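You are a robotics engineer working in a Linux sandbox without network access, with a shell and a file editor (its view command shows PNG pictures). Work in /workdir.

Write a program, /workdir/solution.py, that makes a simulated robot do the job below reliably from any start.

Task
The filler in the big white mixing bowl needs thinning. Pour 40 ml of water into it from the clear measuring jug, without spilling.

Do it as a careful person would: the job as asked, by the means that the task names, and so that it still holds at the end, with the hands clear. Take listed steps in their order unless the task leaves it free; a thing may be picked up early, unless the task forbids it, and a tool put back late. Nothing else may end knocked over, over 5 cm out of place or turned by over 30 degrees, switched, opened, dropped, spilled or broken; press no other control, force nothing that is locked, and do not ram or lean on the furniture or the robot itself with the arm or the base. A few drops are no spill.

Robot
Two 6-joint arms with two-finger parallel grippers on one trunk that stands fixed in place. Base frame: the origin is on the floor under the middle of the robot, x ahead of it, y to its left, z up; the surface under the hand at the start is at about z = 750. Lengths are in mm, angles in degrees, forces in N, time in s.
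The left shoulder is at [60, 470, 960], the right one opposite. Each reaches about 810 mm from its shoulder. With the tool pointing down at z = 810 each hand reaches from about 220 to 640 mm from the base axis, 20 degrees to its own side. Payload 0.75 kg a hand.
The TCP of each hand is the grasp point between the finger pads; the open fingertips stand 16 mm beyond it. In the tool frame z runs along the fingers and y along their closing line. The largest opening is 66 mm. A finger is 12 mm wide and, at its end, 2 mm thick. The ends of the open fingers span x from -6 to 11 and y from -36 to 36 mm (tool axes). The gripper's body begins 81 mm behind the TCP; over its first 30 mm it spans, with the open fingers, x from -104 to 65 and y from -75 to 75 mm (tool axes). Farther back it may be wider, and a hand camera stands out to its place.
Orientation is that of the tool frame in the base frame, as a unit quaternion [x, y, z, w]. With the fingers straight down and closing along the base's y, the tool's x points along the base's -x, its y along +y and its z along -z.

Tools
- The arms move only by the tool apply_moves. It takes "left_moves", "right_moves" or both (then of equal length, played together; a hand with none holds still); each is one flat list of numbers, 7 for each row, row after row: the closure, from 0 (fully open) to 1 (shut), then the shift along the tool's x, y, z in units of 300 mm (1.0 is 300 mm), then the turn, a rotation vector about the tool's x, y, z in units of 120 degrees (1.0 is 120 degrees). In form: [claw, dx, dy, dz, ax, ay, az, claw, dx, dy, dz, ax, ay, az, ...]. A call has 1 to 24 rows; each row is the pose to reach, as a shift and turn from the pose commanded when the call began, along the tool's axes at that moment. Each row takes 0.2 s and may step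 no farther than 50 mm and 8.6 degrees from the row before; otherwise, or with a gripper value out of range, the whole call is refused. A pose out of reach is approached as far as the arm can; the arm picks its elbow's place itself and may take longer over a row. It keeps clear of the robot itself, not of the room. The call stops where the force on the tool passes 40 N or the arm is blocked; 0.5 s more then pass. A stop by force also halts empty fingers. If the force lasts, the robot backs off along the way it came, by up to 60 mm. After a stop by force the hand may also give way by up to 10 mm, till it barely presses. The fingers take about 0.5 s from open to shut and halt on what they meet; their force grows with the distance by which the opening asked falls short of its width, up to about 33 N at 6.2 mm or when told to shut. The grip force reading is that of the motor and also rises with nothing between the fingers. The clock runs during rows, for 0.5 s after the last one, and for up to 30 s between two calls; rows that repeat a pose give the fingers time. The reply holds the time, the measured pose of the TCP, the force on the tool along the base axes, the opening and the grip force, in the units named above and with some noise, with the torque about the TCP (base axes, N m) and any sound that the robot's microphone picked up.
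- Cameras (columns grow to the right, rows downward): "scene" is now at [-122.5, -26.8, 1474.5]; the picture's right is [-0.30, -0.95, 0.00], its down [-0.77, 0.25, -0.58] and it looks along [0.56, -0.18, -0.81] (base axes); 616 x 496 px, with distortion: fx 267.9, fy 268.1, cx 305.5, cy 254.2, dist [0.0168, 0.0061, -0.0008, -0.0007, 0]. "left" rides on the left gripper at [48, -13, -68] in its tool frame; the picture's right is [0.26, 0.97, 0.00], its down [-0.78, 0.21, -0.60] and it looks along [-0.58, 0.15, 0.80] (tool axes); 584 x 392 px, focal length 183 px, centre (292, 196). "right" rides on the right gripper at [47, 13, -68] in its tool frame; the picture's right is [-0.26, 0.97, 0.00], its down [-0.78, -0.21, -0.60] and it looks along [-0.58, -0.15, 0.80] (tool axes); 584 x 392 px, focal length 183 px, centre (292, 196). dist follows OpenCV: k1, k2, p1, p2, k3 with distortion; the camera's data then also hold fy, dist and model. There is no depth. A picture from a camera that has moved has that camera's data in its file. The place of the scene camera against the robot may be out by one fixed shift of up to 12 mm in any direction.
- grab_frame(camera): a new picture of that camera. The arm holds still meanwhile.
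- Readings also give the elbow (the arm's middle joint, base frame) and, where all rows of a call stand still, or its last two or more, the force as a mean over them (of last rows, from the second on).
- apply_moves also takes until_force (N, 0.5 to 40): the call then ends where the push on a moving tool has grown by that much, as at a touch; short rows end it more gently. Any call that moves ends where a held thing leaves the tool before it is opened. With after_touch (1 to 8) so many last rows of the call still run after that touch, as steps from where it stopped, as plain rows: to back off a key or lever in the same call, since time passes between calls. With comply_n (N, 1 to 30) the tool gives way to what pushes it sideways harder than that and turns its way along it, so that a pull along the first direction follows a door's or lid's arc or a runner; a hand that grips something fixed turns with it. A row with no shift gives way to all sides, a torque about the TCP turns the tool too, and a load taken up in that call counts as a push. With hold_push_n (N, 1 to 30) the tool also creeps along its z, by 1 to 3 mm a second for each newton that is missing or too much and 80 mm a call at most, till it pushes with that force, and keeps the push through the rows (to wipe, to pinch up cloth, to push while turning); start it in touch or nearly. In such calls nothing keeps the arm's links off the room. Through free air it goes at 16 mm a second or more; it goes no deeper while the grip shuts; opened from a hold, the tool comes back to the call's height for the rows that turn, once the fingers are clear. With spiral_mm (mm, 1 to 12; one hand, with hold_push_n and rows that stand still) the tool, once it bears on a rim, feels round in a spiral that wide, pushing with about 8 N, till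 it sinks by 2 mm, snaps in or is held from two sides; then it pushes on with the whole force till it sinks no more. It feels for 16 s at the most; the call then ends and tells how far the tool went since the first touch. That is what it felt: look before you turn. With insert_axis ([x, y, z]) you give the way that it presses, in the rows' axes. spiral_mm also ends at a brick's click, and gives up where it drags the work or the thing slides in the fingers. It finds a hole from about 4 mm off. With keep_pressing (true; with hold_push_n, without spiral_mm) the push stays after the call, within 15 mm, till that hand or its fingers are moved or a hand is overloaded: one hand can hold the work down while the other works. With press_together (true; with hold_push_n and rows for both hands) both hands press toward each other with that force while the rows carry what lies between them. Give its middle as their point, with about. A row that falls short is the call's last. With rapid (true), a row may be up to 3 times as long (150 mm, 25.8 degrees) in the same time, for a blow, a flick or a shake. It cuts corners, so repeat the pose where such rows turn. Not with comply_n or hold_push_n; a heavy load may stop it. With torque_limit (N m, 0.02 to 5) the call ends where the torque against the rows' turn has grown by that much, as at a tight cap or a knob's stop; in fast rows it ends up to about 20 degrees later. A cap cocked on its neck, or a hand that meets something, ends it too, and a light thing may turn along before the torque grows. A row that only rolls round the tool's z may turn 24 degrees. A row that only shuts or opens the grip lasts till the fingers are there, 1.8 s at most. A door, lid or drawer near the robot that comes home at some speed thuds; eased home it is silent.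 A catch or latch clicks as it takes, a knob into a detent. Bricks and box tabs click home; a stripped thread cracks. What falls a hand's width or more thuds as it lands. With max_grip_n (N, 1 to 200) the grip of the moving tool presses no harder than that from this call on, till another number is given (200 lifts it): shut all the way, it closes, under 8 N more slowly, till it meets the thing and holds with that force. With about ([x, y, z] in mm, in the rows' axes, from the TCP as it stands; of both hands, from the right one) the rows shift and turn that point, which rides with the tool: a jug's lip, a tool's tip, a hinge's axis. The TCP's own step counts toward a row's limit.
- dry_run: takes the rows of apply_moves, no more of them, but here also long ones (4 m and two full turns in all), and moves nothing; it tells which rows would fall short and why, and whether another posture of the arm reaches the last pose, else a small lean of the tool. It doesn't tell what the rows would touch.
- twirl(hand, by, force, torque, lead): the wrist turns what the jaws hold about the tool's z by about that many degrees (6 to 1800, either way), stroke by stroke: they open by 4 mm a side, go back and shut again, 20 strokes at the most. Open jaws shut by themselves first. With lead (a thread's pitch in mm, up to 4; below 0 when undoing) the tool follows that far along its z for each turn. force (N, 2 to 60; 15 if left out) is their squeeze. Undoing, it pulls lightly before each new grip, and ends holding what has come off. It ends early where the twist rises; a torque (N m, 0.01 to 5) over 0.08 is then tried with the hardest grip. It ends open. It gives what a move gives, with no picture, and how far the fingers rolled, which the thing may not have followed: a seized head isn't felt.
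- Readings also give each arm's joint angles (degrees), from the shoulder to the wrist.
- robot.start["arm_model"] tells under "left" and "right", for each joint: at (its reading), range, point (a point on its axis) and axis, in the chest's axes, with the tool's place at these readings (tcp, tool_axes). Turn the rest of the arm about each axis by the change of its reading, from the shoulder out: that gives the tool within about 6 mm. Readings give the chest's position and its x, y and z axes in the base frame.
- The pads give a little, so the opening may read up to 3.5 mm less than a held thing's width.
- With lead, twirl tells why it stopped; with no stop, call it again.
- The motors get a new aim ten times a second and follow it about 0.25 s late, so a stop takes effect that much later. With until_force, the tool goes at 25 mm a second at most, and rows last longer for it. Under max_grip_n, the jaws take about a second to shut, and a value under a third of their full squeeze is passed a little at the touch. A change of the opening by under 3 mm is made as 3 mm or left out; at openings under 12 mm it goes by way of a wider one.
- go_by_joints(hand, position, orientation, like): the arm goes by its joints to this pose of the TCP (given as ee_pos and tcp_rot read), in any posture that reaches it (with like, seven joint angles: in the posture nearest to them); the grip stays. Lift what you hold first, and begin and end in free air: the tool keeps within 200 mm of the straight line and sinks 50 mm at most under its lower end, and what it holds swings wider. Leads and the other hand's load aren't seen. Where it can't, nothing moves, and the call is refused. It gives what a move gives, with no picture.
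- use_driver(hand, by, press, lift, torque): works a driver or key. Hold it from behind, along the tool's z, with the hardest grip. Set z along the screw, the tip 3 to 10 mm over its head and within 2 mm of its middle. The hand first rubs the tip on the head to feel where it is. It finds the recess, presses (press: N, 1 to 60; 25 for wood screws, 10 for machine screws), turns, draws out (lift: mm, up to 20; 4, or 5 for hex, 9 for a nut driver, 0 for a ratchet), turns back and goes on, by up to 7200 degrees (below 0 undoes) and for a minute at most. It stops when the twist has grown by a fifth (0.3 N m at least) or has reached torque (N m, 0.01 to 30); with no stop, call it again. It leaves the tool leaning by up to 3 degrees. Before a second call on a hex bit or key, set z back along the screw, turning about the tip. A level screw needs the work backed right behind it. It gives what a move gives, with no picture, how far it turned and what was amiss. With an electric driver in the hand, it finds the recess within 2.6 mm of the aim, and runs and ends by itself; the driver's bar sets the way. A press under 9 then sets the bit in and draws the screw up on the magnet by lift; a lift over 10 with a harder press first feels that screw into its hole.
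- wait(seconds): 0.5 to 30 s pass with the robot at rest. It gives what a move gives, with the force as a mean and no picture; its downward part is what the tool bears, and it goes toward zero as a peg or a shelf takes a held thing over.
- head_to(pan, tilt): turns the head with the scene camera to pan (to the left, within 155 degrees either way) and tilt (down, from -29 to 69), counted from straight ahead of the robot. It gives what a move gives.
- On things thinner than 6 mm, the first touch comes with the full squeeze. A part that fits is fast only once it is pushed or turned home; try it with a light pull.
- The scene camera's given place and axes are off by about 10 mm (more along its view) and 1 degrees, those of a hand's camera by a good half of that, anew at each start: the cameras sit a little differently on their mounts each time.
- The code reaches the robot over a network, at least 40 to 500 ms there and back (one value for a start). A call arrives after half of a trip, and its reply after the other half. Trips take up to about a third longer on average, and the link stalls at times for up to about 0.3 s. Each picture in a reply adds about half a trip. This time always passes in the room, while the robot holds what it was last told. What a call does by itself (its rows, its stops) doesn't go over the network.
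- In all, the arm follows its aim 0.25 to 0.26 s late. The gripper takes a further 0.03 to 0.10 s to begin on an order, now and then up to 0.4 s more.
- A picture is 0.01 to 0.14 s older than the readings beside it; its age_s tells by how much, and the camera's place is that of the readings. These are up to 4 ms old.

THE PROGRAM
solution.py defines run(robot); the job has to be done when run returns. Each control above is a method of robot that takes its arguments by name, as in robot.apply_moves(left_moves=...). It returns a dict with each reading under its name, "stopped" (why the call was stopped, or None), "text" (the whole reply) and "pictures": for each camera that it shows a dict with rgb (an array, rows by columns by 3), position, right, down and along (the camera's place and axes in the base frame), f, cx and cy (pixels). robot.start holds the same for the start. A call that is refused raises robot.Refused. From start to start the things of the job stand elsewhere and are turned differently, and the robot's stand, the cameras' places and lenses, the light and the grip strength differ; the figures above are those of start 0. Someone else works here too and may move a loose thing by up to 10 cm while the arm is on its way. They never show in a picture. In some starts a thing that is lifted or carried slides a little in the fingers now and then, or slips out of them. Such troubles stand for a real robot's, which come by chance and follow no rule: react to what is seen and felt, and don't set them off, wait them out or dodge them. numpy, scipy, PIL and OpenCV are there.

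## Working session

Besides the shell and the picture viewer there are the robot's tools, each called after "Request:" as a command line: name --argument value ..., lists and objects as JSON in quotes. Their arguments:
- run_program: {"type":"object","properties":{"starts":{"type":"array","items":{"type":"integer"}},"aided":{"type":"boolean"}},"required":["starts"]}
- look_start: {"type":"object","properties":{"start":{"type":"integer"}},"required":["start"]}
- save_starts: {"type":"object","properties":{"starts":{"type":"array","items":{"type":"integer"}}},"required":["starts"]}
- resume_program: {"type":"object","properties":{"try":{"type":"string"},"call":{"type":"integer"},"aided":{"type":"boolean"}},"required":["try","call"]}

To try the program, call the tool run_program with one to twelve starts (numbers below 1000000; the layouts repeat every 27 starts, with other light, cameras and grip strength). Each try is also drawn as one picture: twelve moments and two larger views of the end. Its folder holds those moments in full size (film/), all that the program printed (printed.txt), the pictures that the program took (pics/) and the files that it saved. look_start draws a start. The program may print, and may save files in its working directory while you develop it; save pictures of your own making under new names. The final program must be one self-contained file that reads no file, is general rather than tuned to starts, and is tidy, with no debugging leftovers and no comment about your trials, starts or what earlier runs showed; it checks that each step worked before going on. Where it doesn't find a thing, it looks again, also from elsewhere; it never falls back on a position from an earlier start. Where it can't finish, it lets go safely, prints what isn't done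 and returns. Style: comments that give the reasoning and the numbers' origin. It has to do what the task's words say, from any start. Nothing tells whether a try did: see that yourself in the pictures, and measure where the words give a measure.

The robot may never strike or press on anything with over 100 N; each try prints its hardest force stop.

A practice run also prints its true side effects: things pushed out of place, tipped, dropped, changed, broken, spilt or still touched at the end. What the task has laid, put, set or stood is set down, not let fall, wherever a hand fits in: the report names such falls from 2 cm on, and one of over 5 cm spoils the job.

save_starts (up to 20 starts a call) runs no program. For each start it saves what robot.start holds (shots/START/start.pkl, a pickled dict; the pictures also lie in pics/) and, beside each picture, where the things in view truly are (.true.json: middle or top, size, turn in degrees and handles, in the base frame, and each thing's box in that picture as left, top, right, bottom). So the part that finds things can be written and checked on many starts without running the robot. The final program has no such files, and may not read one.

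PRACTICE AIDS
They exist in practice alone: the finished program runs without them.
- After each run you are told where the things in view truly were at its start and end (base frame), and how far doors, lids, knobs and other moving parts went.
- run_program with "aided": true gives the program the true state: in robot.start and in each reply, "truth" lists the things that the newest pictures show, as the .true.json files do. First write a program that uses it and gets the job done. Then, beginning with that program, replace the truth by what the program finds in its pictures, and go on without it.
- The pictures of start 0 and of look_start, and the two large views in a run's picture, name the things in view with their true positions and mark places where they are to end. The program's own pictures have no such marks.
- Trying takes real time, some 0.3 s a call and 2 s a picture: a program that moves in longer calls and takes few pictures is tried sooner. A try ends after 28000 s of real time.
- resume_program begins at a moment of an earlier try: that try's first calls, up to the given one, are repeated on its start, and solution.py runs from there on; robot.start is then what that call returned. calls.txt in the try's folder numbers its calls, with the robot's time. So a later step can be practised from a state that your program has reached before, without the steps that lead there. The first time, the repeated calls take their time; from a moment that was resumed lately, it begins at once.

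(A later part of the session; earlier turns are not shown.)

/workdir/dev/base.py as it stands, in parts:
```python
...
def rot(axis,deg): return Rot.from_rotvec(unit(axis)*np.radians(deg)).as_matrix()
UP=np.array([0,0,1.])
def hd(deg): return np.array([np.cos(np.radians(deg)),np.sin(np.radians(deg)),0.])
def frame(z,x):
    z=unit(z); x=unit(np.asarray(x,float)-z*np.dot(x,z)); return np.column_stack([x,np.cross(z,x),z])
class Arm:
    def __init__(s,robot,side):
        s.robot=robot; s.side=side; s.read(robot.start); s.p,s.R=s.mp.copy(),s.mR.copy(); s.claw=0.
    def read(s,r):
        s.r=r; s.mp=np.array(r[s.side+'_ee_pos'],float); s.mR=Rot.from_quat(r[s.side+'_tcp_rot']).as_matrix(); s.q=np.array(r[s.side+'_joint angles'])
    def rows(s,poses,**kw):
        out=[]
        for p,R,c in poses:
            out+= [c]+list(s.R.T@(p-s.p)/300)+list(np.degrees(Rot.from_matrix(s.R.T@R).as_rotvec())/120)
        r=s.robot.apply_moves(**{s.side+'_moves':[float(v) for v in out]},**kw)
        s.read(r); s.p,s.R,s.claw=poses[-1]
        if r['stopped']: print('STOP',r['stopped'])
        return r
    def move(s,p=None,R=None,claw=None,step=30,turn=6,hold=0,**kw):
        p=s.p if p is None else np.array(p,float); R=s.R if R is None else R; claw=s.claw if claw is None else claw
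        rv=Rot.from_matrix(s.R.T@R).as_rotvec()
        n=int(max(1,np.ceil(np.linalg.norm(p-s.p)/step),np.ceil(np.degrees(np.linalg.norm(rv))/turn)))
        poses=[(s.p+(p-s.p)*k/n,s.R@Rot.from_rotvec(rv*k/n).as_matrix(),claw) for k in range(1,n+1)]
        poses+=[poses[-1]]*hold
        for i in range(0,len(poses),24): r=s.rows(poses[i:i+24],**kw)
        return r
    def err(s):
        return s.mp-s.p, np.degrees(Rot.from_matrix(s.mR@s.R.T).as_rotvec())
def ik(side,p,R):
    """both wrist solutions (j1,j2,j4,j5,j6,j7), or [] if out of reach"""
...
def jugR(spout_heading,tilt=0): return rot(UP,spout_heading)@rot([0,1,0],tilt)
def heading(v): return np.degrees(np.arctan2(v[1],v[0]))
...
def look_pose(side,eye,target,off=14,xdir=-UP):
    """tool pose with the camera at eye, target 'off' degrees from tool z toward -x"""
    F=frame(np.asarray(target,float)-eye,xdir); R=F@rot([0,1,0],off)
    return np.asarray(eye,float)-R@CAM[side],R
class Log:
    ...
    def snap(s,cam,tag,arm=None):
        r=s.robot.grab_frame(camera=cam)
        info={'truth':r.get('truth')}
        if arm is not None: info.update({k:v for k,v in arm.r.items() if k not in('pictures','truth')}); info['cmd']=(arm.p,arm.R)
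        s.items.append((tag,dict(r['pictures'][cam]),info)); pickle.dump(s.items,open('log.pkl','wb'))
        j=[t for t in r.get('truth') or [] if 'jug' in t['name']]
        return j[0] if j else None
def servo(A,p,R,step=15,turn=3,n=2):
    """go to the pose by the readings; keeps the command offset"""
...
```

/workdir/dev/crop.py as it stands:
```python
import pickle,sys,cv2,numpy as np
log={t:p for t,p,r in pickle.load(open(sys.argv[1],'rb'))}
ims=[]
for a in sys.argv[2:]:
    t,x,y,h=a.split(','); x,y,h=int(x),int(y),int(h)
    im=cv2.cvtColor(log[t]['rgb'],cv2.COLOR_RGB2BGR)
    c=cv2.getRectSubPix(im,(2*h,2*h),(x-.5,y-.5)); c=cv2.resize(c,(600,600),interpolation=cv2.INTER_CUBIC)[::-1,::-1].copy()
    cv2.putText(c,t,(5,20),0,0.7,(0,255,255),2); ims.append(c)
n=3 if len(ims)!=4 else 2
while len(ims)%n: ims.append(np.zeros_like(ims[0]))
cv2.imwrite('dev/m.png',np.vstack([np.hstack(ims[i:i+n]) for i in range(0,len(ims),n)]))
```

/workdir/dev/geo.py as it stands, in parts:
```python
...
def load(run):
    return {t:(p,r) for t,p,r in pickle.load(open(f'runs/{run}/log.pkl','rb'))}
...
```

View /workdir/dev/m.png

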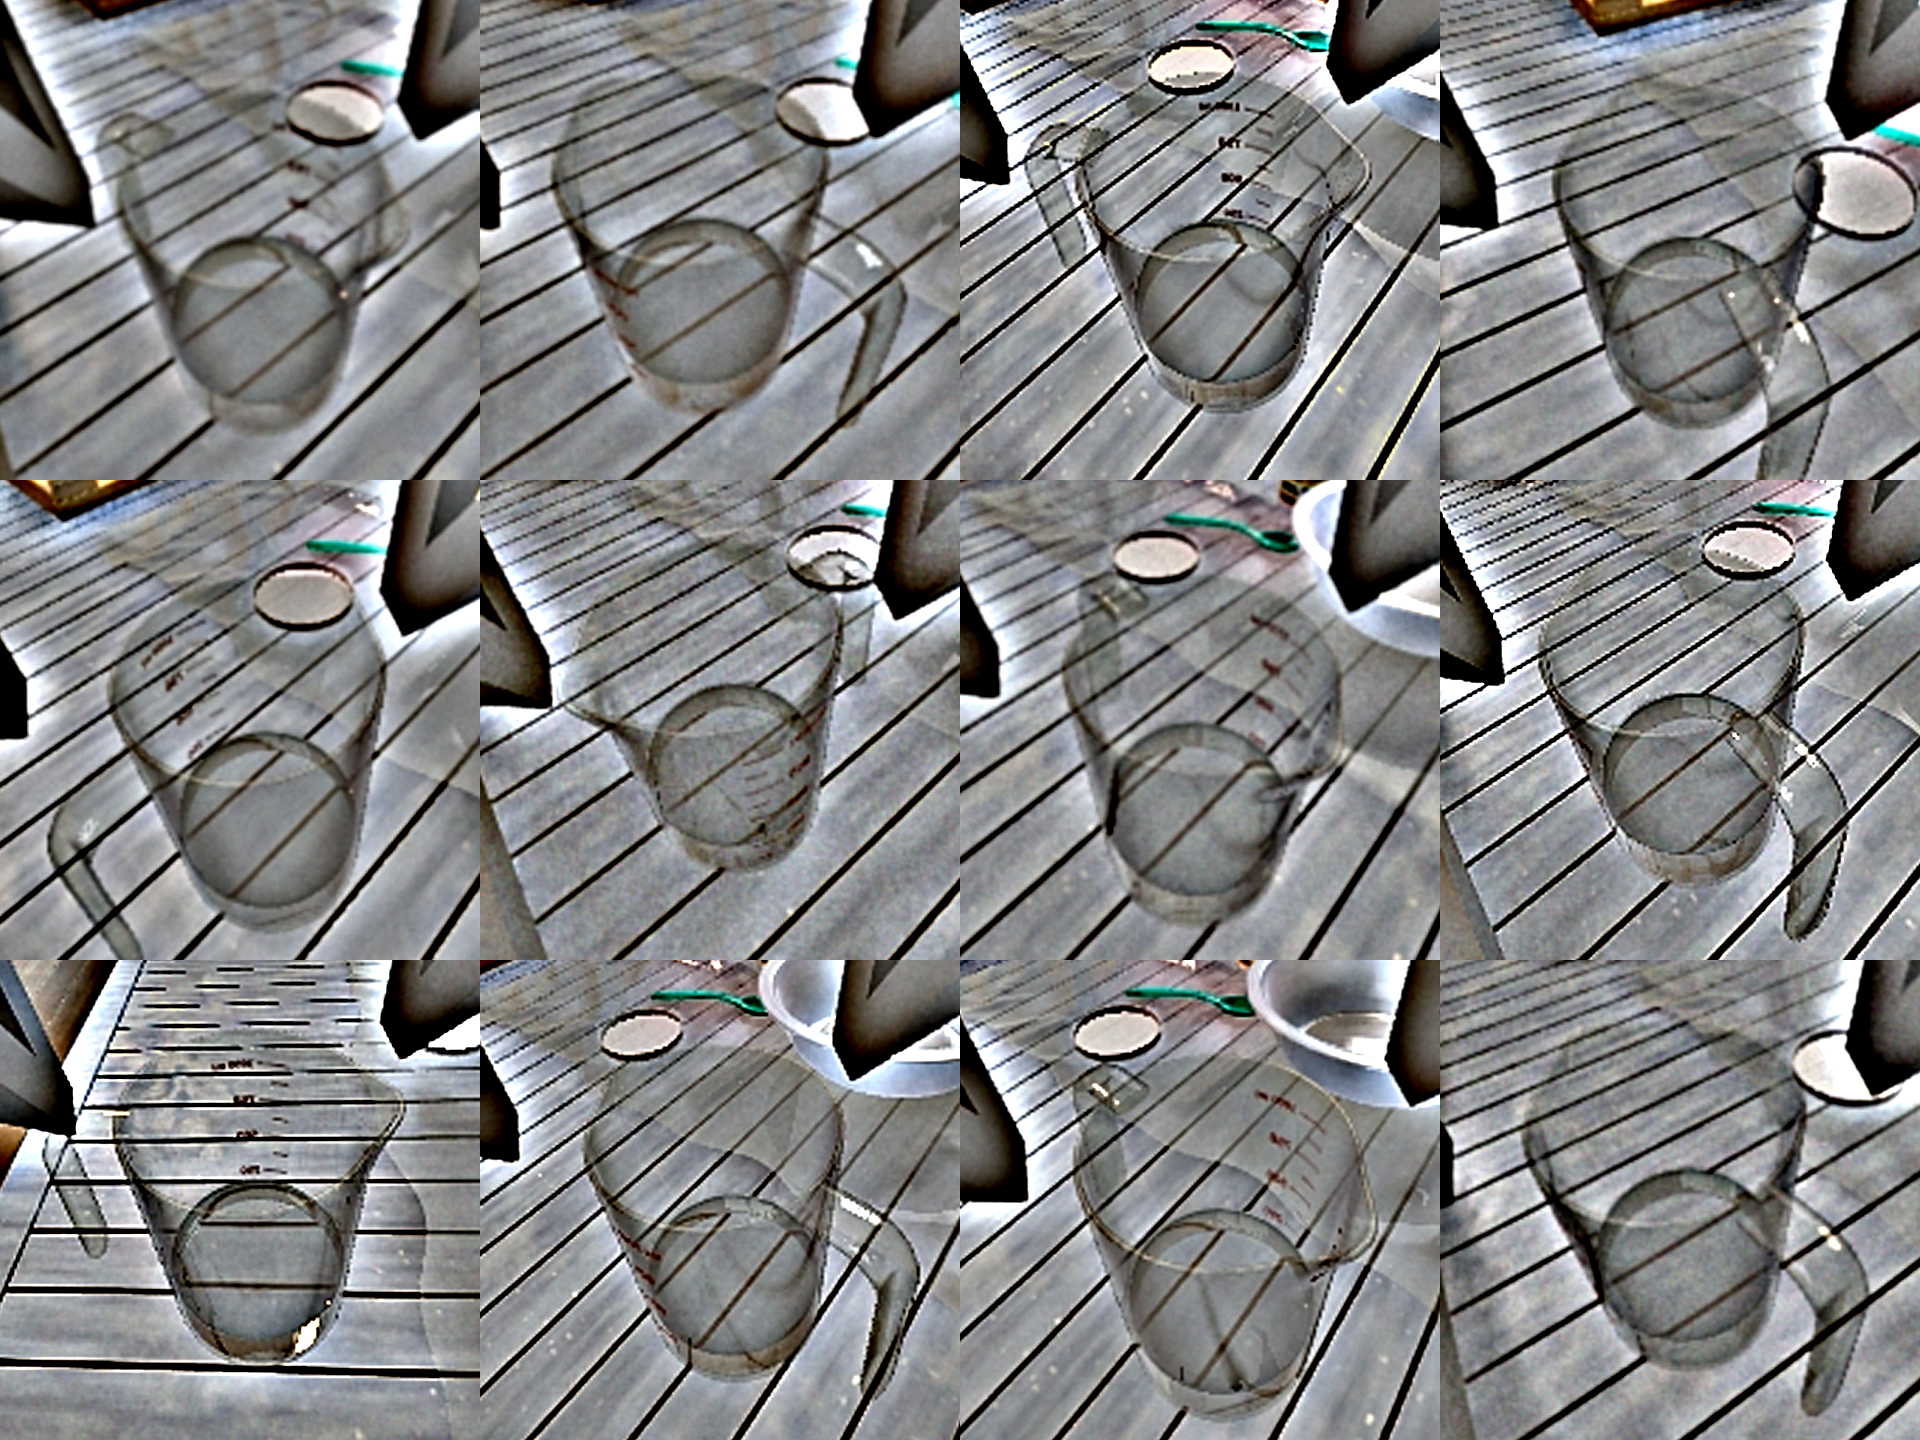

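```bash
cd /workdir; python dev/crop.py runs/005_start0/log.pkl a,286,90,55 b,280,115,55 c,275,120,55 e,262,205,65 i,275,122,55 j,268,125,55
```

```text
(no output)
```

View /workdir/dev/m.png

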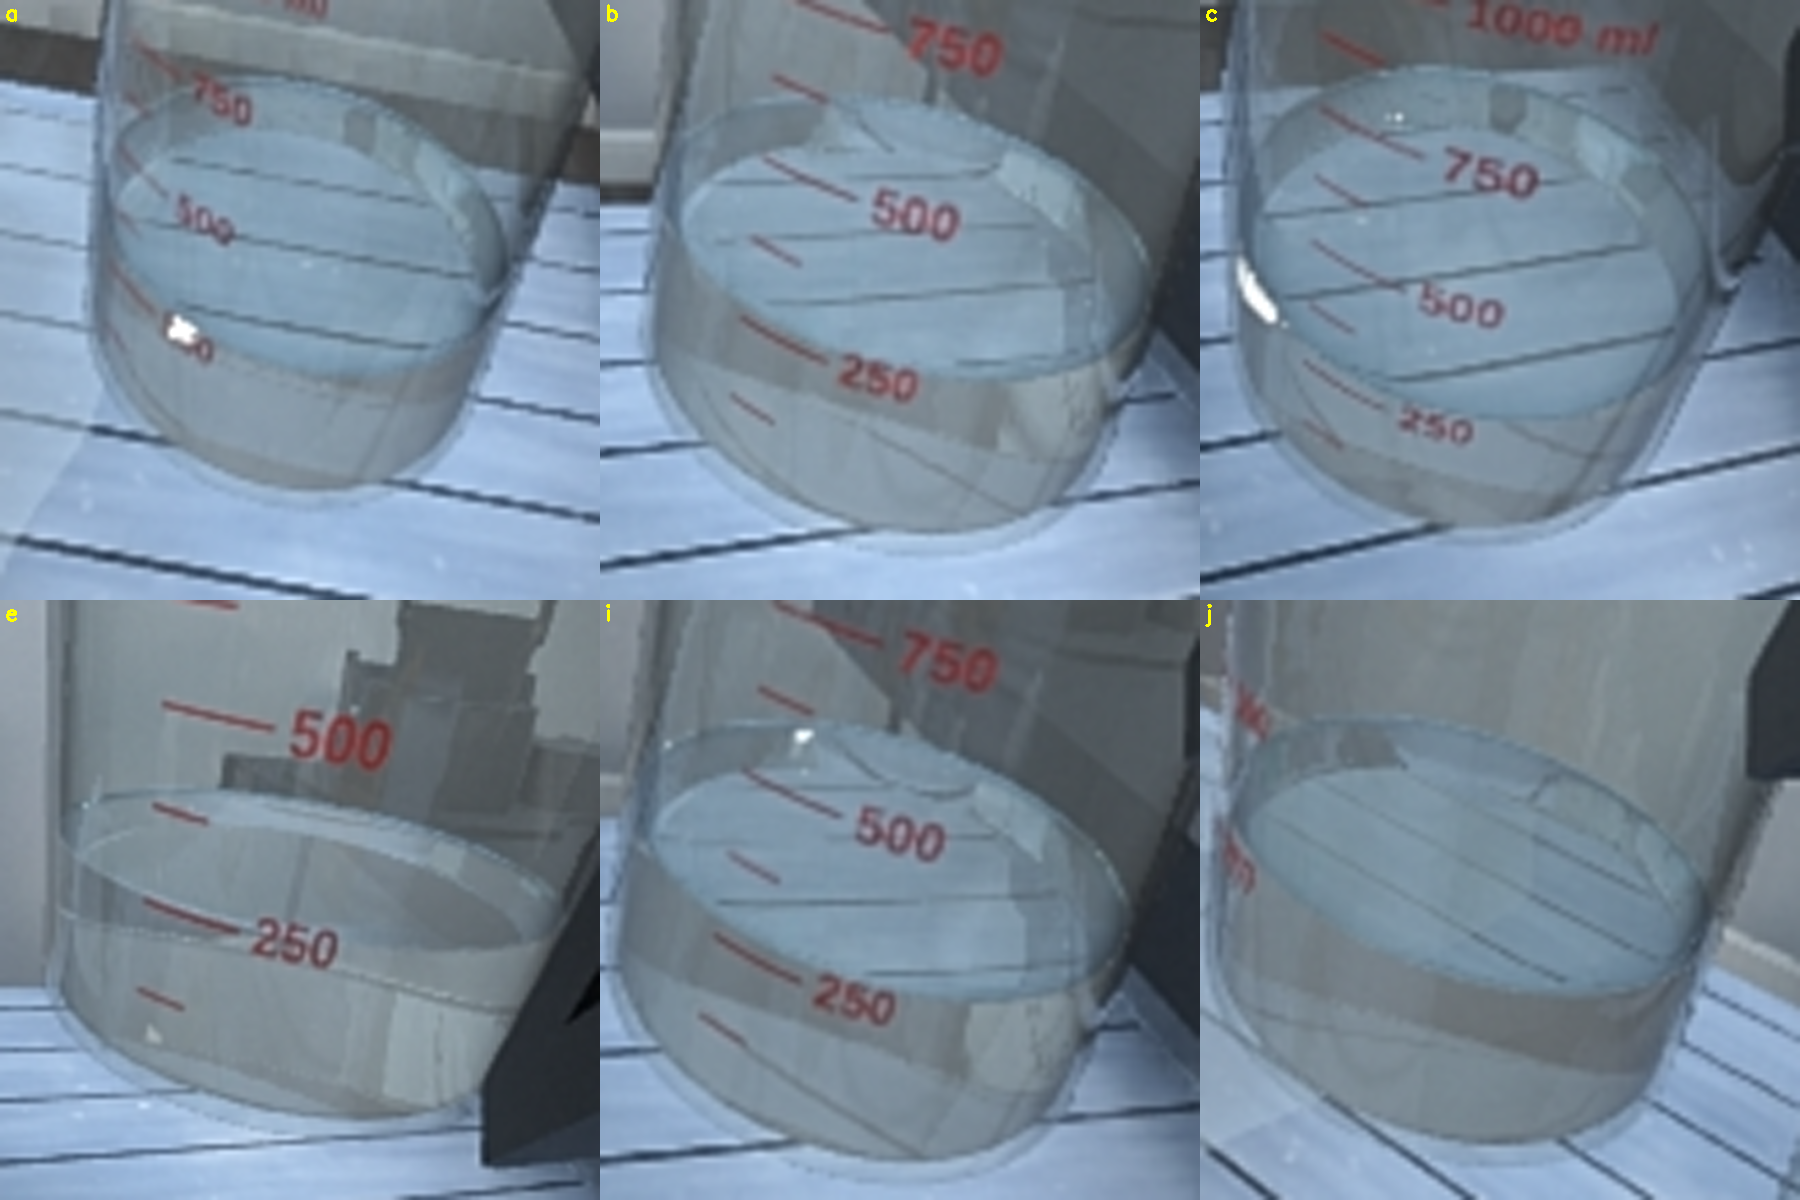

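```bash
cd /workdir; cat > dev/e5.py <<'E'
LIP=np.array([71.5,0,145.]); G=np.array([-91.5,0,90.])
def run(robot):
    L=Arm(robot,'left'); A=Arm(robot,'right'); log=Log(robot); A.claw=1; sg=1
    A.p=A.mp+np.array([1.63,5.6,29.4]); A.R=Rot.from_rotvec(np.radians([2.45,-.8,.66])).as_matrix()@A.mR
    A.off=np.array([1.63,5.6,29.4]); A.Ro=A.R@A.mR.T
    c=sn=np.sqrt(.5); T=frame([0,sg*c,-sn],-np.array([0,sg*sn,c]))
    servo(A,A.mp+[0,0,110],A.mR)
    S=np.array([380,-60,875.]); B=np.array([625,-94,0.]); rad=heading(B-[60,-470,0])
    def tilt(): return np.degrees(np.arccos((A.mR@T.T)[2,2]))
    def station(tag):
        Rj=jugR(60-90*sg); servo(A,S+Rj@G,Rj@T); robot.wait(seconds=4)
        log.snap('left',tag,A); log.snap('right',tag+'R',A)
    def at(t):
        Rj=jugR(rad-90*sg,t); low=-(Rj@(np.array([49.4,0,0])-LIP))[2]
        return B+[0,0,865+low]+Rj@(G-LIP),Rj@T
    def view(h,el,dist,off=14,zt=45):
        tg=S+[0,0,zt]; eye=tg+dist*(hd(h)*np.cos(np.radians(el))+UP*np.sin(np.radians(el)))
        lp,lR=look_pose('left',eye,tg,off); print(ik('left',lp,lR)[:1]); L.move(lp,lR,hold=3)
    Rj=jugR(60-90*sg); servo(A,S+Rj@G,Rj@T)
    view(75,30,180,10,35); station('m0')
    lp,lR=look_pose('left',[470,190,1080],B+[0,0,860],12); L.move(lp,lR,hold=1)
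    p,R=at(0); servo(A,p,R,n=1)
    for t in (15,30,42): servo(A,*at(t),n=1)
    for t in (50,54,56,57,58,59,60,61,62,63,64):
        p,R=at(t); A.move(p+A.off,A.Ro@R,step=5,turn=0.7,hold=1); r=robot.wait(seconds=2); A.read(r)
        j=log.snap('left',f'L{t}',A); log.snap('right',f'R{t}',A)
        print(t,round(tilt(),2),j and j['tilt'],A.mp-p,r['text'][-60:] if 'ound' in r['text'] else '')
    for t in (55,42,30,15,0):
        p,R=at(t); A.move(p+A.off,A.Ro@R,step=15,turn=2.5)
    servo(A,S+Rj@G,Rj@T); view(75,30,180,10,35); station('m1'); log.snap('scene','s',A)
E
cat dev/base.py dev/e5.py > solution.py
```

```text
(no output)
```

Request:
resume_program --try "004_start0" --call 11 --aided true

```text
start 0: the program ran to its end; ended at 177 s after 82 calls; force stops 3, the hardest at 40 N; side effects: spoon tipped; mixing bowl was pushed out of place; spoon was pushed out of place; water jug is still touched; picture: runs/007_start0/film.png
truly, at the start (base frame, mm): measuring jug middle [326.0, -51.0, 822.0], turned 95.0 degrees; plastic mixing bowl middle [625.0, -94.0, 790.0], turned -90.0 degrees; tub lid middle [507.0, 133.0, 755.0], turned -90.0 degrees
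truly, at the end (base frame, mm): measuring jug middle [367.0, -63.0, 936.0], turned 149.0 degrees; plastic mixing bowl middle [483.0, 3.0, 791.0], turned -101.0 degrees; tub lid middle [500.0, 155.0, 755.0], turned -96.0 degrees; plastic spoon middle [585.0, 122.0, 758.0], turned -89.0 degrees; plastic drop sheet middle [623.0, 46.0, 752.0], its own corners [[445.0, 419.0, 764.0], [363.0, -265.0, 756.0], [785.0, -319.0, 751.0], [830.0, 366.0, 757.0]], 99% lying open; filler tub middle [717.0, 82.0, 786.0], turned -82.0 degrees
[array([ 38.86,  31.71,  70.25,  51.13,  64.13, -83.9 ])]
STOP stopped in row 7 (right hand): the force on the tool passed its limit at 40 N (the readings are from after the stop); the commanded pose is now the measured one
STOP stopped in row 3 (right hand): the force on the tool passed its limit at 40 N (the readings are from after the stop); the commanded pose is now the measured one
50 47.42 46 [ -0.41  12.3  -31.89] 
54 51.28 50 [ -0.77  12.2  -30.49] 
56 53.3 52 [ -0.24  12.16 -24.44] 
57 54.18 53 [  0.94  11.79 -20.59] 
58 55.57 55 [ -0.7   12.86 -20.68] 
59 56.23 55 [ -0.87  12.46 -20.73] 
60 57.09 56 [ -1.46  13.2  -17.62] 
61 58.34 58 [ -1.77  12.77 -18.47] 
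62 59.08 58 [ -1.5   11.97 -15.86] 
63 60.59 60 [ -1.05  12.   -14.1 ] 
64 61.3 61 [ -1.13  11.76 -12.49] 
STOP stopped in row 3 (right hand): the force on the tool passed its limit at 40 N (the readings are from after the stop); the commanded pose is now the measured one
[array([ 38.86,  31.71,  70.25,  51.13,  64.13, -83.9 ])]
```

View /workdir/runs/007_start0/film.png

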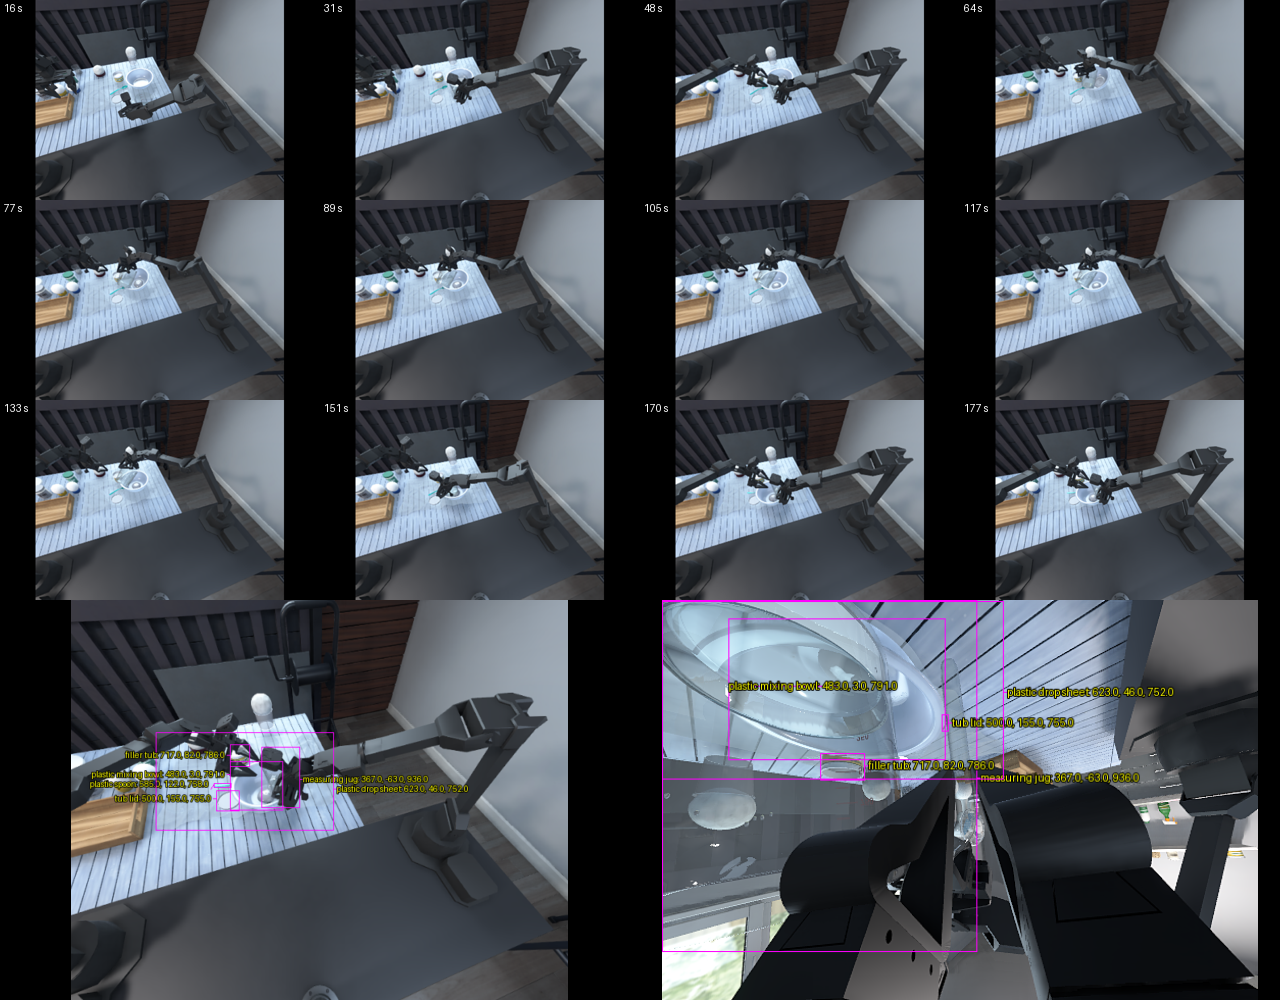

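```bash
cd /workdir; cut -c1-220 runs/007_start0/calls.txt | sed -n 10,45p
```

```text
10 16.0 s grab_frame
11 19.5 s apply_moves
12 22.4 s apply_moves
13 23.8 s apply_moves
14 25.5 s apply_moves
15 30.5 s apply_moves
16 32.2 s apply_moves
17 33.9 s apply_moves
18 39.1 s apply_moves
19 40.6 s apply_moves
20 42.0 s apply_moves
21 43.5 s apply_moves
22 48.4 s wait
23 48.7 s grab_frame
24 49.3 s grab_frame
25 52.1 s apply_moves
26 56.8 s apply_moves
27 59.0 s apply_moves
28 61.4 s apply_moves
29 63.6 s apply_moves
30 66.5 s apply_moves
31 67.9 s apply_moves
32 70.8 s apply_moves
33 74.3 s apply_moves
34 77.1 s wait
35 77.5 s grab_frame
36 78.0 s grab_frame
37 80.5 s apply_moves
38 83.3 s wait
39 83.7 s grab_frame
40 84.3 s grab_frame
41 86.1 s apply_moves
42 89.0 s wait
43 89.3 s grab_frame
44 89.9 s grab_frame
45 91.5 s apply_moves
```

```bash
cd /workdir; python - <<'E'
s=open('dev/base.py').read()
s=s.replace("""        if r['stopped']: print('STOP',r['stopped'])
        return r""","""        if getattr(s,'verbose',0): print(len(poses),s.mp,'F',np.array(r[s.side+'_wrist_force']),'q',s.q[[0,1,3,4,5,6]],'e',s.mp-s.p)
        if r['stopped']:
            print('STOP',r['stopped'][:60]); s.p,s.R=s.mp.copy(),s.mR.copy(); raise Stop()
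        return r""").replace("class Arm:","class Stop(Exception): pass\nclass Arm:")
open('dev/base.py','w').write(s)
E
cat > dev/e6.py <<'E'
LIP=np.array([71.5,0,145.]); G=np.array([-91.5,0,90.])
def run(robot):
    L=Arm(robot,'left'); A=Arm(robot,'right'); log=Log(robot); A.claw=1; sg=1; A.verbose=1
    A.p=A.mp+np.array([1.63,5.6,29.4]); A.R=Rot.from_rotvec(np.radians([2.45,-.8,.66])).as_matrix()@A.mR
    A.off=np.array([1.63,5.6,29.4]); A.Ro=A.R@A.mR.T
    c=sn=np.sqrt(.5); T=frame([0,sg*c,-sn],-np.array([0,sg*sn,c]))
    servo(A,A.mp+[0,0,110],A.mR)
    S=np.array([380,-60,875.]); B=np.array([625,-94,0.]); rad=heading(B-[60,-470,0])
    def at(t):
        Rj=jugR(rad-90*sg,t); low=-(Rj@(np.array([49.4,0,0])-LIP))[2]
        return B+[0,0,865+low]+Rj@(G-LIP),Rj@T
    Rj=jugR(60-90*sg); servo(A,S+Rj@G,Rj@T)
    try:
        p,R=at(0); servo(A,p,R,n=1); print(log.snap('scene','s0',A))
        for t in (15,30,42): servo(A,*at(t),n=1); print(t,log.snap('scene',f's{t}',A))
    except Stop:
        log.snap('scene','stop',A); print([(t['name'],t['centre']) for t in log.items[-1][2]['truth']][:3])
E
cat dev/base.py dev/e6.py > solution.py
```

```text
(no output)
```

Request:
resume_program --try "004_start0" --call 11 --aided true

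```text
start 0: the program ran to its end; ended at 45 s after 12 calls; force stops 1, the hardest at 40 N; side effects: water jug is still touched; picture: runs/008_start0/film.png
truly, at the start (base frame, mm): measuring jug middle [326.0, -51.0, 822.0], turned 95.0 degrees; plastic mixing bowl middle [625.0, -94.0, 790.0], turned -90.0 degrees; tub lid middle [507.0, 133.0, 755.0], turned -90.0 degrees
truly, at the end (base frame, mm): measuring jug middle [572.0, -9.0, 912.0], turned 121.0 degrees; plastic mixing bowl middle [625.0, -94.0, 790.0], turned -90.0 degrees; plastic spoon middle [600.0, 109.0, 758.0], turned -72.0 degrees; tub lid middle [507.0, 133.0, 755.0], turned -90.0 degrees; plastic drop sheet middle [646.0, 38.0, 752.0], its own corners [[421.0, 388.0, 764.0], [432.0, -309.0, 756.0], [857.0, -302.0, 751.0], [809.0, 383.0, 757.0]], 100% lying open; filler tub middle [732.0, 87.0, 786.0], turned -76.0 degrees; plastered ball middle [877.0, 255.0, 799.0], turned -70.0 degrees; red jar lid middle [878.0, 255.0, 764.0], turned -90.0 degrees
10 [318.5  28.9 968.8] F [  0.2   1.2 -12.8] q [ 76.4  33.7  68.7 -45.4  70.5  84.3] e [ -0.53   0.1  -31.  ]
3 [317.6  26.3 975. ] F [ 6.4 26.4 -5. ] q [ 76.4  32.6  69.4 -45.4  70.5  84.3] e [ -0.55   2.06 -26.08]
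3 [316.5  23.2 970.6] F [ 6.5 26.4 -4.1] q [ 76.4  32.1  71.  -45.5  69.8  84.8] e [ -1.49   1.44 -26.8 ]
21 [300.6 -15.2 971. ] F [ 7.3 18.5 -5.7] q [ 62.7   9.  107.5  -4.6  19.    6.4] e [ -0.75   0.49 -21.  ]
3 [300.6 -15.4 970.5] F [ 7.5 13.  -3.4] q [ 62.7   8.9 108.   -4.7  18.    6.5] e [ -0.88  -0.47 -16.7 ]
3 [302.8 -15.4 971.2] F [ 5.   5.7 -1.8] q [ 62.8   8.9 108.3  -7.5  17.2   9.1] e [  1.2   -1.39 -11.6 ]
19 [533.3  42.4 966.2] F [-19.  -21.3  -6.3] q [ 50.5  46.2  47.7 -16.9  42.1  25.1] e [-2.24  0.46 -6.6 ]
4 [534.5  40.6 955.9] F [-20.8 -25.4  -7.6] q [ 50.5  47.5  46.7 -17.3  43.3  25.1] e [-2.15 -0.78 -7.94]
{'name': 'measuring jug', 'centre': [584.0, -25.0, 927.0], 'size': [173.0, 120.0, 145.0], 'yaw': 122.0, 'tilt': 1, 'foot_top_z': [853.0, 1001.0], 'handles': [[542.0, 44.0, 934.0]]}
8 [529.4  50.1 961.1] F [ -4.6  -4.4 -10.5] q [48.  47.4 45.5 -0.2 42.6 20.7] e [ -2.45   1.5  -36.14]
7 [530.9  49.2 962.5] F [1.2 1.  0.8] q [47.6 47.4 45.4  1.2 42.7 20. ] e [ -1.33   1.54 -56.58]
STOP stopped in row 5 (right hand): the force on the tool passed 
[('measuring jug', [572.0, -9.0, 912.0]), ('plastic mixing bowl', [625.0, -94.0, 790.0]), ('plastic spoon', [600.0, 109.0, 758.0])]
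```

```bash
cd /workdir; cat > dev/t5.py <<'E'
exec(open('dev/geo.py').read())
import glob
def axes(q):
    j1,j2,j4,j5,j6,j7=q; S=np.array([60,-470,960.]); R=rot(UP,j1); out=[(S,UP)]
    out.append((S,R[:,1])); R2=R@rot([0,1,0],j2); E=S+R2@np.array([60,0,300.]); out.append((E,R[:,1]))
    R4=R2@rot([0,1,0],j4); W=E+R4@[0,0,300.]; out.append((W,R4[:,2])); R5=R4@rot(UP,j5); out.append((W,R5[:,1])); R6=R5@rot([0,1,0],j6); out.append((W,R6[:,2]))
    return out,W+199.8*R6[:,2]
import sys
for run in sys.argv[1:]:
    for t,(p,i) in load(run).items():
        if 'cmd' not in i or t[0] in 'R' or t.endswith('R'): continue
        q=np.array(i['right_joint angles'])[[0,1,3,4,5,6]]; ax,tcp=axes(q)
        sol=ik('right',*i['cmd']); qc=min(sol,key=lambda s:np.abs(s-q).sum())
        F=np.array(i['right_wrist_force']); M=np.array(i['right_torque'])
        tau=np.array([a@(M+np.cross((tcp-o)/1000,F)) for o,a in ax])
        print(run[-7:],t.ljust(5),'dq',qc-q,'tau',tau,'|F| %.0f j4 %.0f'%(np.linalg.norm(F),q[2]))
E
python dev/t5.py 007_start0 008_start0 006_start{1,2,4,7,11,14} 004_start0 | cut -c1-140; python - <<'E'
import json,glob,numpy as np
for s in range(27):
    d={}
    for f in glob.glob(f'/workdir/shots/{s}/pics/*.true.json'):
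        for t in json.load(open(f))['things']: d[t['name']]=t
    j=d.get('measuring jug'); b=d.get('plastic mixing bowl')
    print(s, j and (j['centre'][:2],j['yaw']), b and round(np.hypot(b['centre'][0]-60,b['centre'][1]+470)),end=' | ')
E
```

```text
_start0 m0    dq [-0.15 -0.03 -0.48  0.8  -0.36 -1.38] tau [-0.86  2.18  5.62  0.39  2.29  0.34] |F| 15 j4 108
_start0 L50   dq [-3.2  -9.32  1.84 16.44  1.21 -8.45] tau [-3.23  4.74 -1.64 -0.31 -3.37 -0.02] |F| 30 j4 52
_start0 L54   dq [-3.17 -8.74  1.24 16.24  2.11 -7.8 ] tau [-2.52  4.92 -0.04 -0.38 -2.16 -0.02] |F| 21 j4 54
_start0 L56   dq [-3.11 -8.41  1.79 16.47  2.13 -8.12] tau [-0.57  5.98  2.41 -0.74 -0.76 -0.03] |F| 12 j4 54
_start0 L57   dq [-2.92 -8.23  1.96 16.41  2.16 -7.77] tau [-1.39  3.8   0.85 -0.62 -1.28 -0.16] |F| 11 j4 54
_start0 L58   dq [-3.04 -8.04  1.53 15.74  2.52 -7.29] tau [-2.12  4.28 -0.04 -0.19 -1.95  0.06] |F| 18 j4 54
_start0 L59   dq [-3.06 -7.84  1.3  15.75  2.89 -7.2 ] tau [-2.53  3.57 -0.9  -0.22 -2.34 -0.09] |F| 21 j4 55
_start0 L60   dq [-3.08 -7.63  1.56 16.14  2.88 -7.5 ] tau [ 0.96  4.39  2.89 -0.81  0.4  -0.11] |F| 7 j4 55
_start0 L61   dq [-3.09 -7.42  0.93 15.21  3.29 -6.47] tau [-2.03  3.02 -1.07 -0.09 -2.14 -0.08] |F| 20 j4 56
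_start0 L62   dq [-2.91 -7.19  1.18 15.65  3.11 -6.73] tau [ 0.57  4.13  3.16 -0.91  0.55 -0.1 ] |F| 7 j4 56
_start0 L63   dq [-2.93 -6.96  0.94 14.88  3.45 -6.26] tau [-0.92  3.19  0.02 -0.24 -1.45 -0.07] |F| 13 j4 56
_start0 L64   dq [-2.84 -6.81  0.89 14.69  3.71 -5.78] tau [-1.45  2.84 -0.51 -0.16 -2.03 -0.09] |F| 15 j4 56
_start0 m1    dq [  2.84 -54.07  32.    47.17  10.68 -56.03] tau [ 0.98  3.05 -2.27  0.34 -1.35  0.21] |F| 17 j4 111
_start0 s     dq [  2.84 -54.07  32.    47.17  10.68 -56.03] tau [ 0.98  3.05 -2.27  0.34 -1.35  0.21] |F| 17 j4 111
_start0 s0    dq [-0.18 -0.52 -0.15  0.01 -0.46 -0.95] tau [-1.33  4.99  8.21  0.95  5.33  0.42] |F| 34 j4 47
_start0 stop  dq [-0.03 -0.14  0.16 -0.06 -0.11  0.18] tau [-0.12 -0.32 -0.36  0.19 -0.09  0.13] |F| 2 j4 45
_start1 scene dq [-0.31 -1.08  0.02 -0.4  -0.04 -0.31] tau [ 0.16  0.17 -3.92  0.08 -2.16  0.04] |F| 15 j4 101
_start1 over  dq [-0.08  0.42 -0.32  0.43 -0.25 -0.56] tau [-0.12  0.52  4.19 -0.19  2.83  0.02] |F| 13 j4 106
_start1 p110  dq [ 0.01  0.46 -0.2   0.57 -0.34 -0.2 ] tau [-1.01 -1.43  0.9  -0.    1.72 -0.03] |F| 8 j4 97
_start1 p60   dq [ 0.05  0.5  -0.75  0.38 -0.17 -0.  ] tau [-1.88 -0.92  3.19  0.97  2.79  0.11] |F| 15 j4 95
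_start1 p35   dq [-0.02  0.45 -0.78  0.44 -0.14 -0.11] tau [-2.12 -0.62  3.4   0.98  2.83  0.09] |F| 15 j4 93
_start2 scene dq [-0.31 -0.88  0.22 -0.   -0.14 -0.31] tau [ 0.02 -0.15 -4.32  0.03 -2.3   0.05] |F| 15 j4 101
_start2 over  dq [-0.04  0.56 -0.69  0.63 -0.21 -0.54] tau [ 0.19  0.92  4.73 -0.13  2.96 -0.02] |F| 13 j4 113
_start2 p110  dq [ 0.37  0.28  0.18  0.71 -0.24 -0.17] tau [ 1.17 -1.52 -2.55 -0.65 -0.18  0.11] |F| 7 j4 140
_start2 p60   dq [ 0.    0.43 -0.47  0.39 -0.4   0.09] tau [-0.93 -0.4   2.96  1.    1.26  0.08] |F| 11 j4 138
_start2 p35   dq [ 0.03  0.55 -0.34  0.03 -0.37  0.43] tau [-0.79 -1.25  2.33  0.77  1.35  0.06] |F| 12 j4 136
_start4 scene dq [-0.21 -1.28  1.02  0.1  -0.44 -0.11] tau [ 0.04 -0.3  -4.19  0.05 -2.15 -0.06] |F| 15 j4 100
_start4 over  dq [-0.54  0.7   0.21  1.03 -0.29 -0.73] tau [-0.21 -1.64 -2.19  0.01 -0.13 -0.01] |F| 7 j4 125
_start4 p110  dq [-0.27  0.19  0.09  0.21 -0.74 -0.07] tau [-0.04 -2.3  -2.78 -0.84  0.6   0.08] |F| 7 j4 136
_start4 p60   dq [-0.16  0.09 -0.68  0.33 -0.6   0.06] tau [-0.8  -0.93  2.27  0.75  1.26  0.07] |F| 11 j4 134
_start4 p35   dq [-0.33  0.29 -0.51 -0.27 -0.63  0.68] tau [-1.17 -0.91  3.03  0.92  1.44  0.04] |F| 13 j4 132
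_start7 scene dq [-0.41 -0.88  0.02 -0.6   0.06 -0.41] tau [-0.19  0.18 -4.16 -0.16 -2.35  0.06] |F| 15 j4 101
_start7 over  dq [-0.1   0.69 -0.42  0.4  -0.49 -0.49] tau [-0.25  1.46  4.72 -0.34  3.39 -0.03] |F| 15 j4 74
_start7 p110  dq [-0.02  0.56  0.16  0.36 -0.17 -0.17] tau [ 0.94 -2.19 -1.72 -0.73  0.07 -0.01] |F| 6 j4 80
_start7 p60   dq [ 0.01  0.04  0.65  0.07 -0.16  0.19] tau [ 0.65 -2.71 -2.23 -0.78 -0.05  0.02] |F| 7 j4 81
_start7 p35   dq [-0.07  0.11  0.67 -0.07 -0.38  0.27] tau [ 0.24 -2.46 -1.04 -0.4   0.73  0.02] |F| 6 j4 81
start11 scene dq [-0.21 -0.68 -0.08 -0.5  -0.34 -0.11] tau [-0.03 -0.11 -4.35 -0.08 -2.18  0.02] |F| 16 j4 101
start11 over  dq [ 0.24  0.28  0.16  0.05 -0.53  0.16] tau [-0.44  0.59  4.37 -0.42  3.2  -0.03] |F| 14 j4 89
start11 p110  dq [ 0.21  0.87 -0.03 -0.47 -0.47  0.48] tau [-0.11 -1.6  -1.01  0.36  0.52  0.06] |F| 4 j4 123
start11 p60   dq [ 0.1   0.8  -0.52 -0.25 -0.29  0.26] tau [ 1.27 -0.6   2.91 -0.88  1.53 -0.14] |F| 12 j4 119
start11 p35   dq [ 0.02  0.91 -0.38  0.4  -0.24 -0.48] tau [ 0.78 -1.21  2.34 -0.67  1.37 -0.09] |F| 12 j4 116
start14 scene dq [ 0.09 -0.78  0.62 -0.2  -0.54  0.09] tau [ 0.34 -0.17 -4.6   0.2  -2.42  0.01] |F| 16 j4 100
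start14 over  dq [ 0.01  0.48 -0.03  0.76 -0.08 -0.42] tau [-0.18 -0.19  2.12 -0.31  1.82 -0.05] |F| 8 j4 114
start14 p110  dq [0.   0.37 0.57 0.28 0.11 0.23] tau [-0.1  -2.76 -3.09  0.93 -0.33 -0.03] |F| 7 j4 118
start14 p60   dq [ 0.22  0.61 -0.15  0.61 -0.18 -0.37] tau [ 1.65 -0.72  3.69 -1.19  2.17 -0.13] |F| 15 j4 115
start14 p35   dq [ 0.32  0.48  0.11  0.92 -0.22 -0.67] tau [ 1.31 -1.12  3.29 -1.03  2.02 -0.1 ] |F| 15 j4 112
_start0 pre   dq [-0.14 -0.27  0.8   0.53 -0.58  0.01] tau [ 0.8  -2.61 -2.49 -0.72 -0.38  0.02] |F| 7 j4 82
_start0 pre2  dq [-0.14 -0.09 -0.08  0.42 -0.74  0.11] tau [-1.76 -0.2   3.74  0.97  3.17  0.08] |F| 16 j4 82
_start0 at    dq [-0.26 -0.12  0.14  0.35 -0.56  0.14] tau [-0.89 -0.35  3.58  1.04  3.04  0.09] |F| 17 j4 79
_start0 shut  dq [-0.06 -0.12  0.24  0.35 -0.46 -0.06] tau [-0.53 -0.71  1.98  0.42  1.96  0.01] |F| 11 j4 79
_start0 lift  dq [-0.07 -2.99 -0.31  0.02  0.09 -1.04] tau [ 0.12  6.2   2.73  1.34 -1.26  0.28] |F| 13 j4 78
_start0 t0    dq [-0.22 -0.47 -0.42  0.24 -0.28 -1.23] tau [-1.3   4.34  7.41  0.72  4.77  0.2 ] |F| 29 j4 50
_start0 L46   dq [ 2.4  -2.91 -0.56  2.22 -0.13  0.47] tau [-7.79  8.41  4.7  -1.47 -0.58 -0.14] |F| 18 j4 63
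_start0 L50   dq [ 1.84 -3.08 -0.24  3.31  0.    0.06] tau [-6.29  8.56  3.83 -1.76 -1.42 -0.6 ] |F| 18 j4 64
_start0 L53   dq [ 1.39 -3.22 -0.26  3.11  0.21  0.39] tau [-3.8   9.    3.68 -1.55 -1.53 -0.58] |F| 18 j4 65
_start0 L56   dq [ 1.14 -3.18 -0.13  3.14  0.44  0.18] tau [-3.81  8.81  4.99 -1.81 -0.94 -0.55] |F| 15 j4 66
_start0 L58   dq [ 0.93 -3.22 -0.39  2.71  0.81  0.41] tau [-5.09  8.06  2.42 -1.31 -2.43 -0.5 ] |F| 20 j4 66
_start0 L60   dq [-0.08 -3.15 -0.04  1.85  0.51 -0.94] tau [-0.64  7.51  3.97 -1.11 -0.72 -0.08] |F| 12 j4 66
_start0 down  dq [ 19.63  -8.46  17.69 -14.59  24.88  48.84] tau [  0.11 -15.62  -9.02  -1.81  -1.1   -0.36] |F| 24 j4 62
0 ([326.0, -51.0], 95.0) 679 | 1 ([310.0, -30.0], 109.0) 652 | 2 ([311.0, -82.0], -75.0) 629 | 3 ([322.0, -59.0], -70.0) 652 | 4 ([317.0, -160.0], 117.0) 629 | 5 ([327.0, -23.0], -76.0) 679 | 6 ([324.0, -166.0], 107.0) 652 | 7 ([342.0, 77.0], -96.0) 679 | 8 ([373.0, -9.0], 107.0) 721 | 9 ([322.0, -71.0], -69.0) 652 | 10 ([310.0, -62.0], 100.0) 652 | 11 ([369.0, 0.0], -176.0) 721 | 12 ([329.0, -5.0], -94.0) 679 | 13 ([365.0, -79.0], -76.0) 674 | 14 ([317.0, -80.0], -3.0) 629 | 15 ([426.0, -131.0], 82.0) 741 | 16 ([325.0, -115.0], -73.0) 629 | 17 ([302.0, 12.0], 89.0) 679 | 18 ([297.0, -91.0], -96.0) 652 | 19 ([337.0, -176.0], 93.0) 629 | 20 ([339.0, -57.0], -99.0) 652 | 21 ([451.0, 78.0], 135.0) 723 | 22 ([392.0, -81.0], 94.0) 721 | 23 ([395.0, -144.0], -94.0) 721 | 24 ([373.0, -95.0], 93.0) 674 | 25 ([393.0, -158.0], 85.0) 696 | 26 ([304.0, 39.0], -82.0) 679 | 
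```

```bash
cd /workdir; python - <<'E'
import pickle,cv2,numpy as np
log={t:p for t,p,r in pickle.load(open('runs/007_start0/log.pkl','rb'))}
ims=[cv2.putText(cv2.cvtColor(log[t]['rgb'],cv2.COLOR_RGB2BGR)[::-1,::-1].copy(),t,(5,20),0,0.7,(0,255,255),2) for t in 'm0 m1 m0R L56 L61 L64 R56 R61 R64'.split()]
cv2.imwrite('dev/m.png',np.vstack([np.hstack(ims[i:i+3]) for i in range(0,9,3)]))
E
```

```text
(no output)
```

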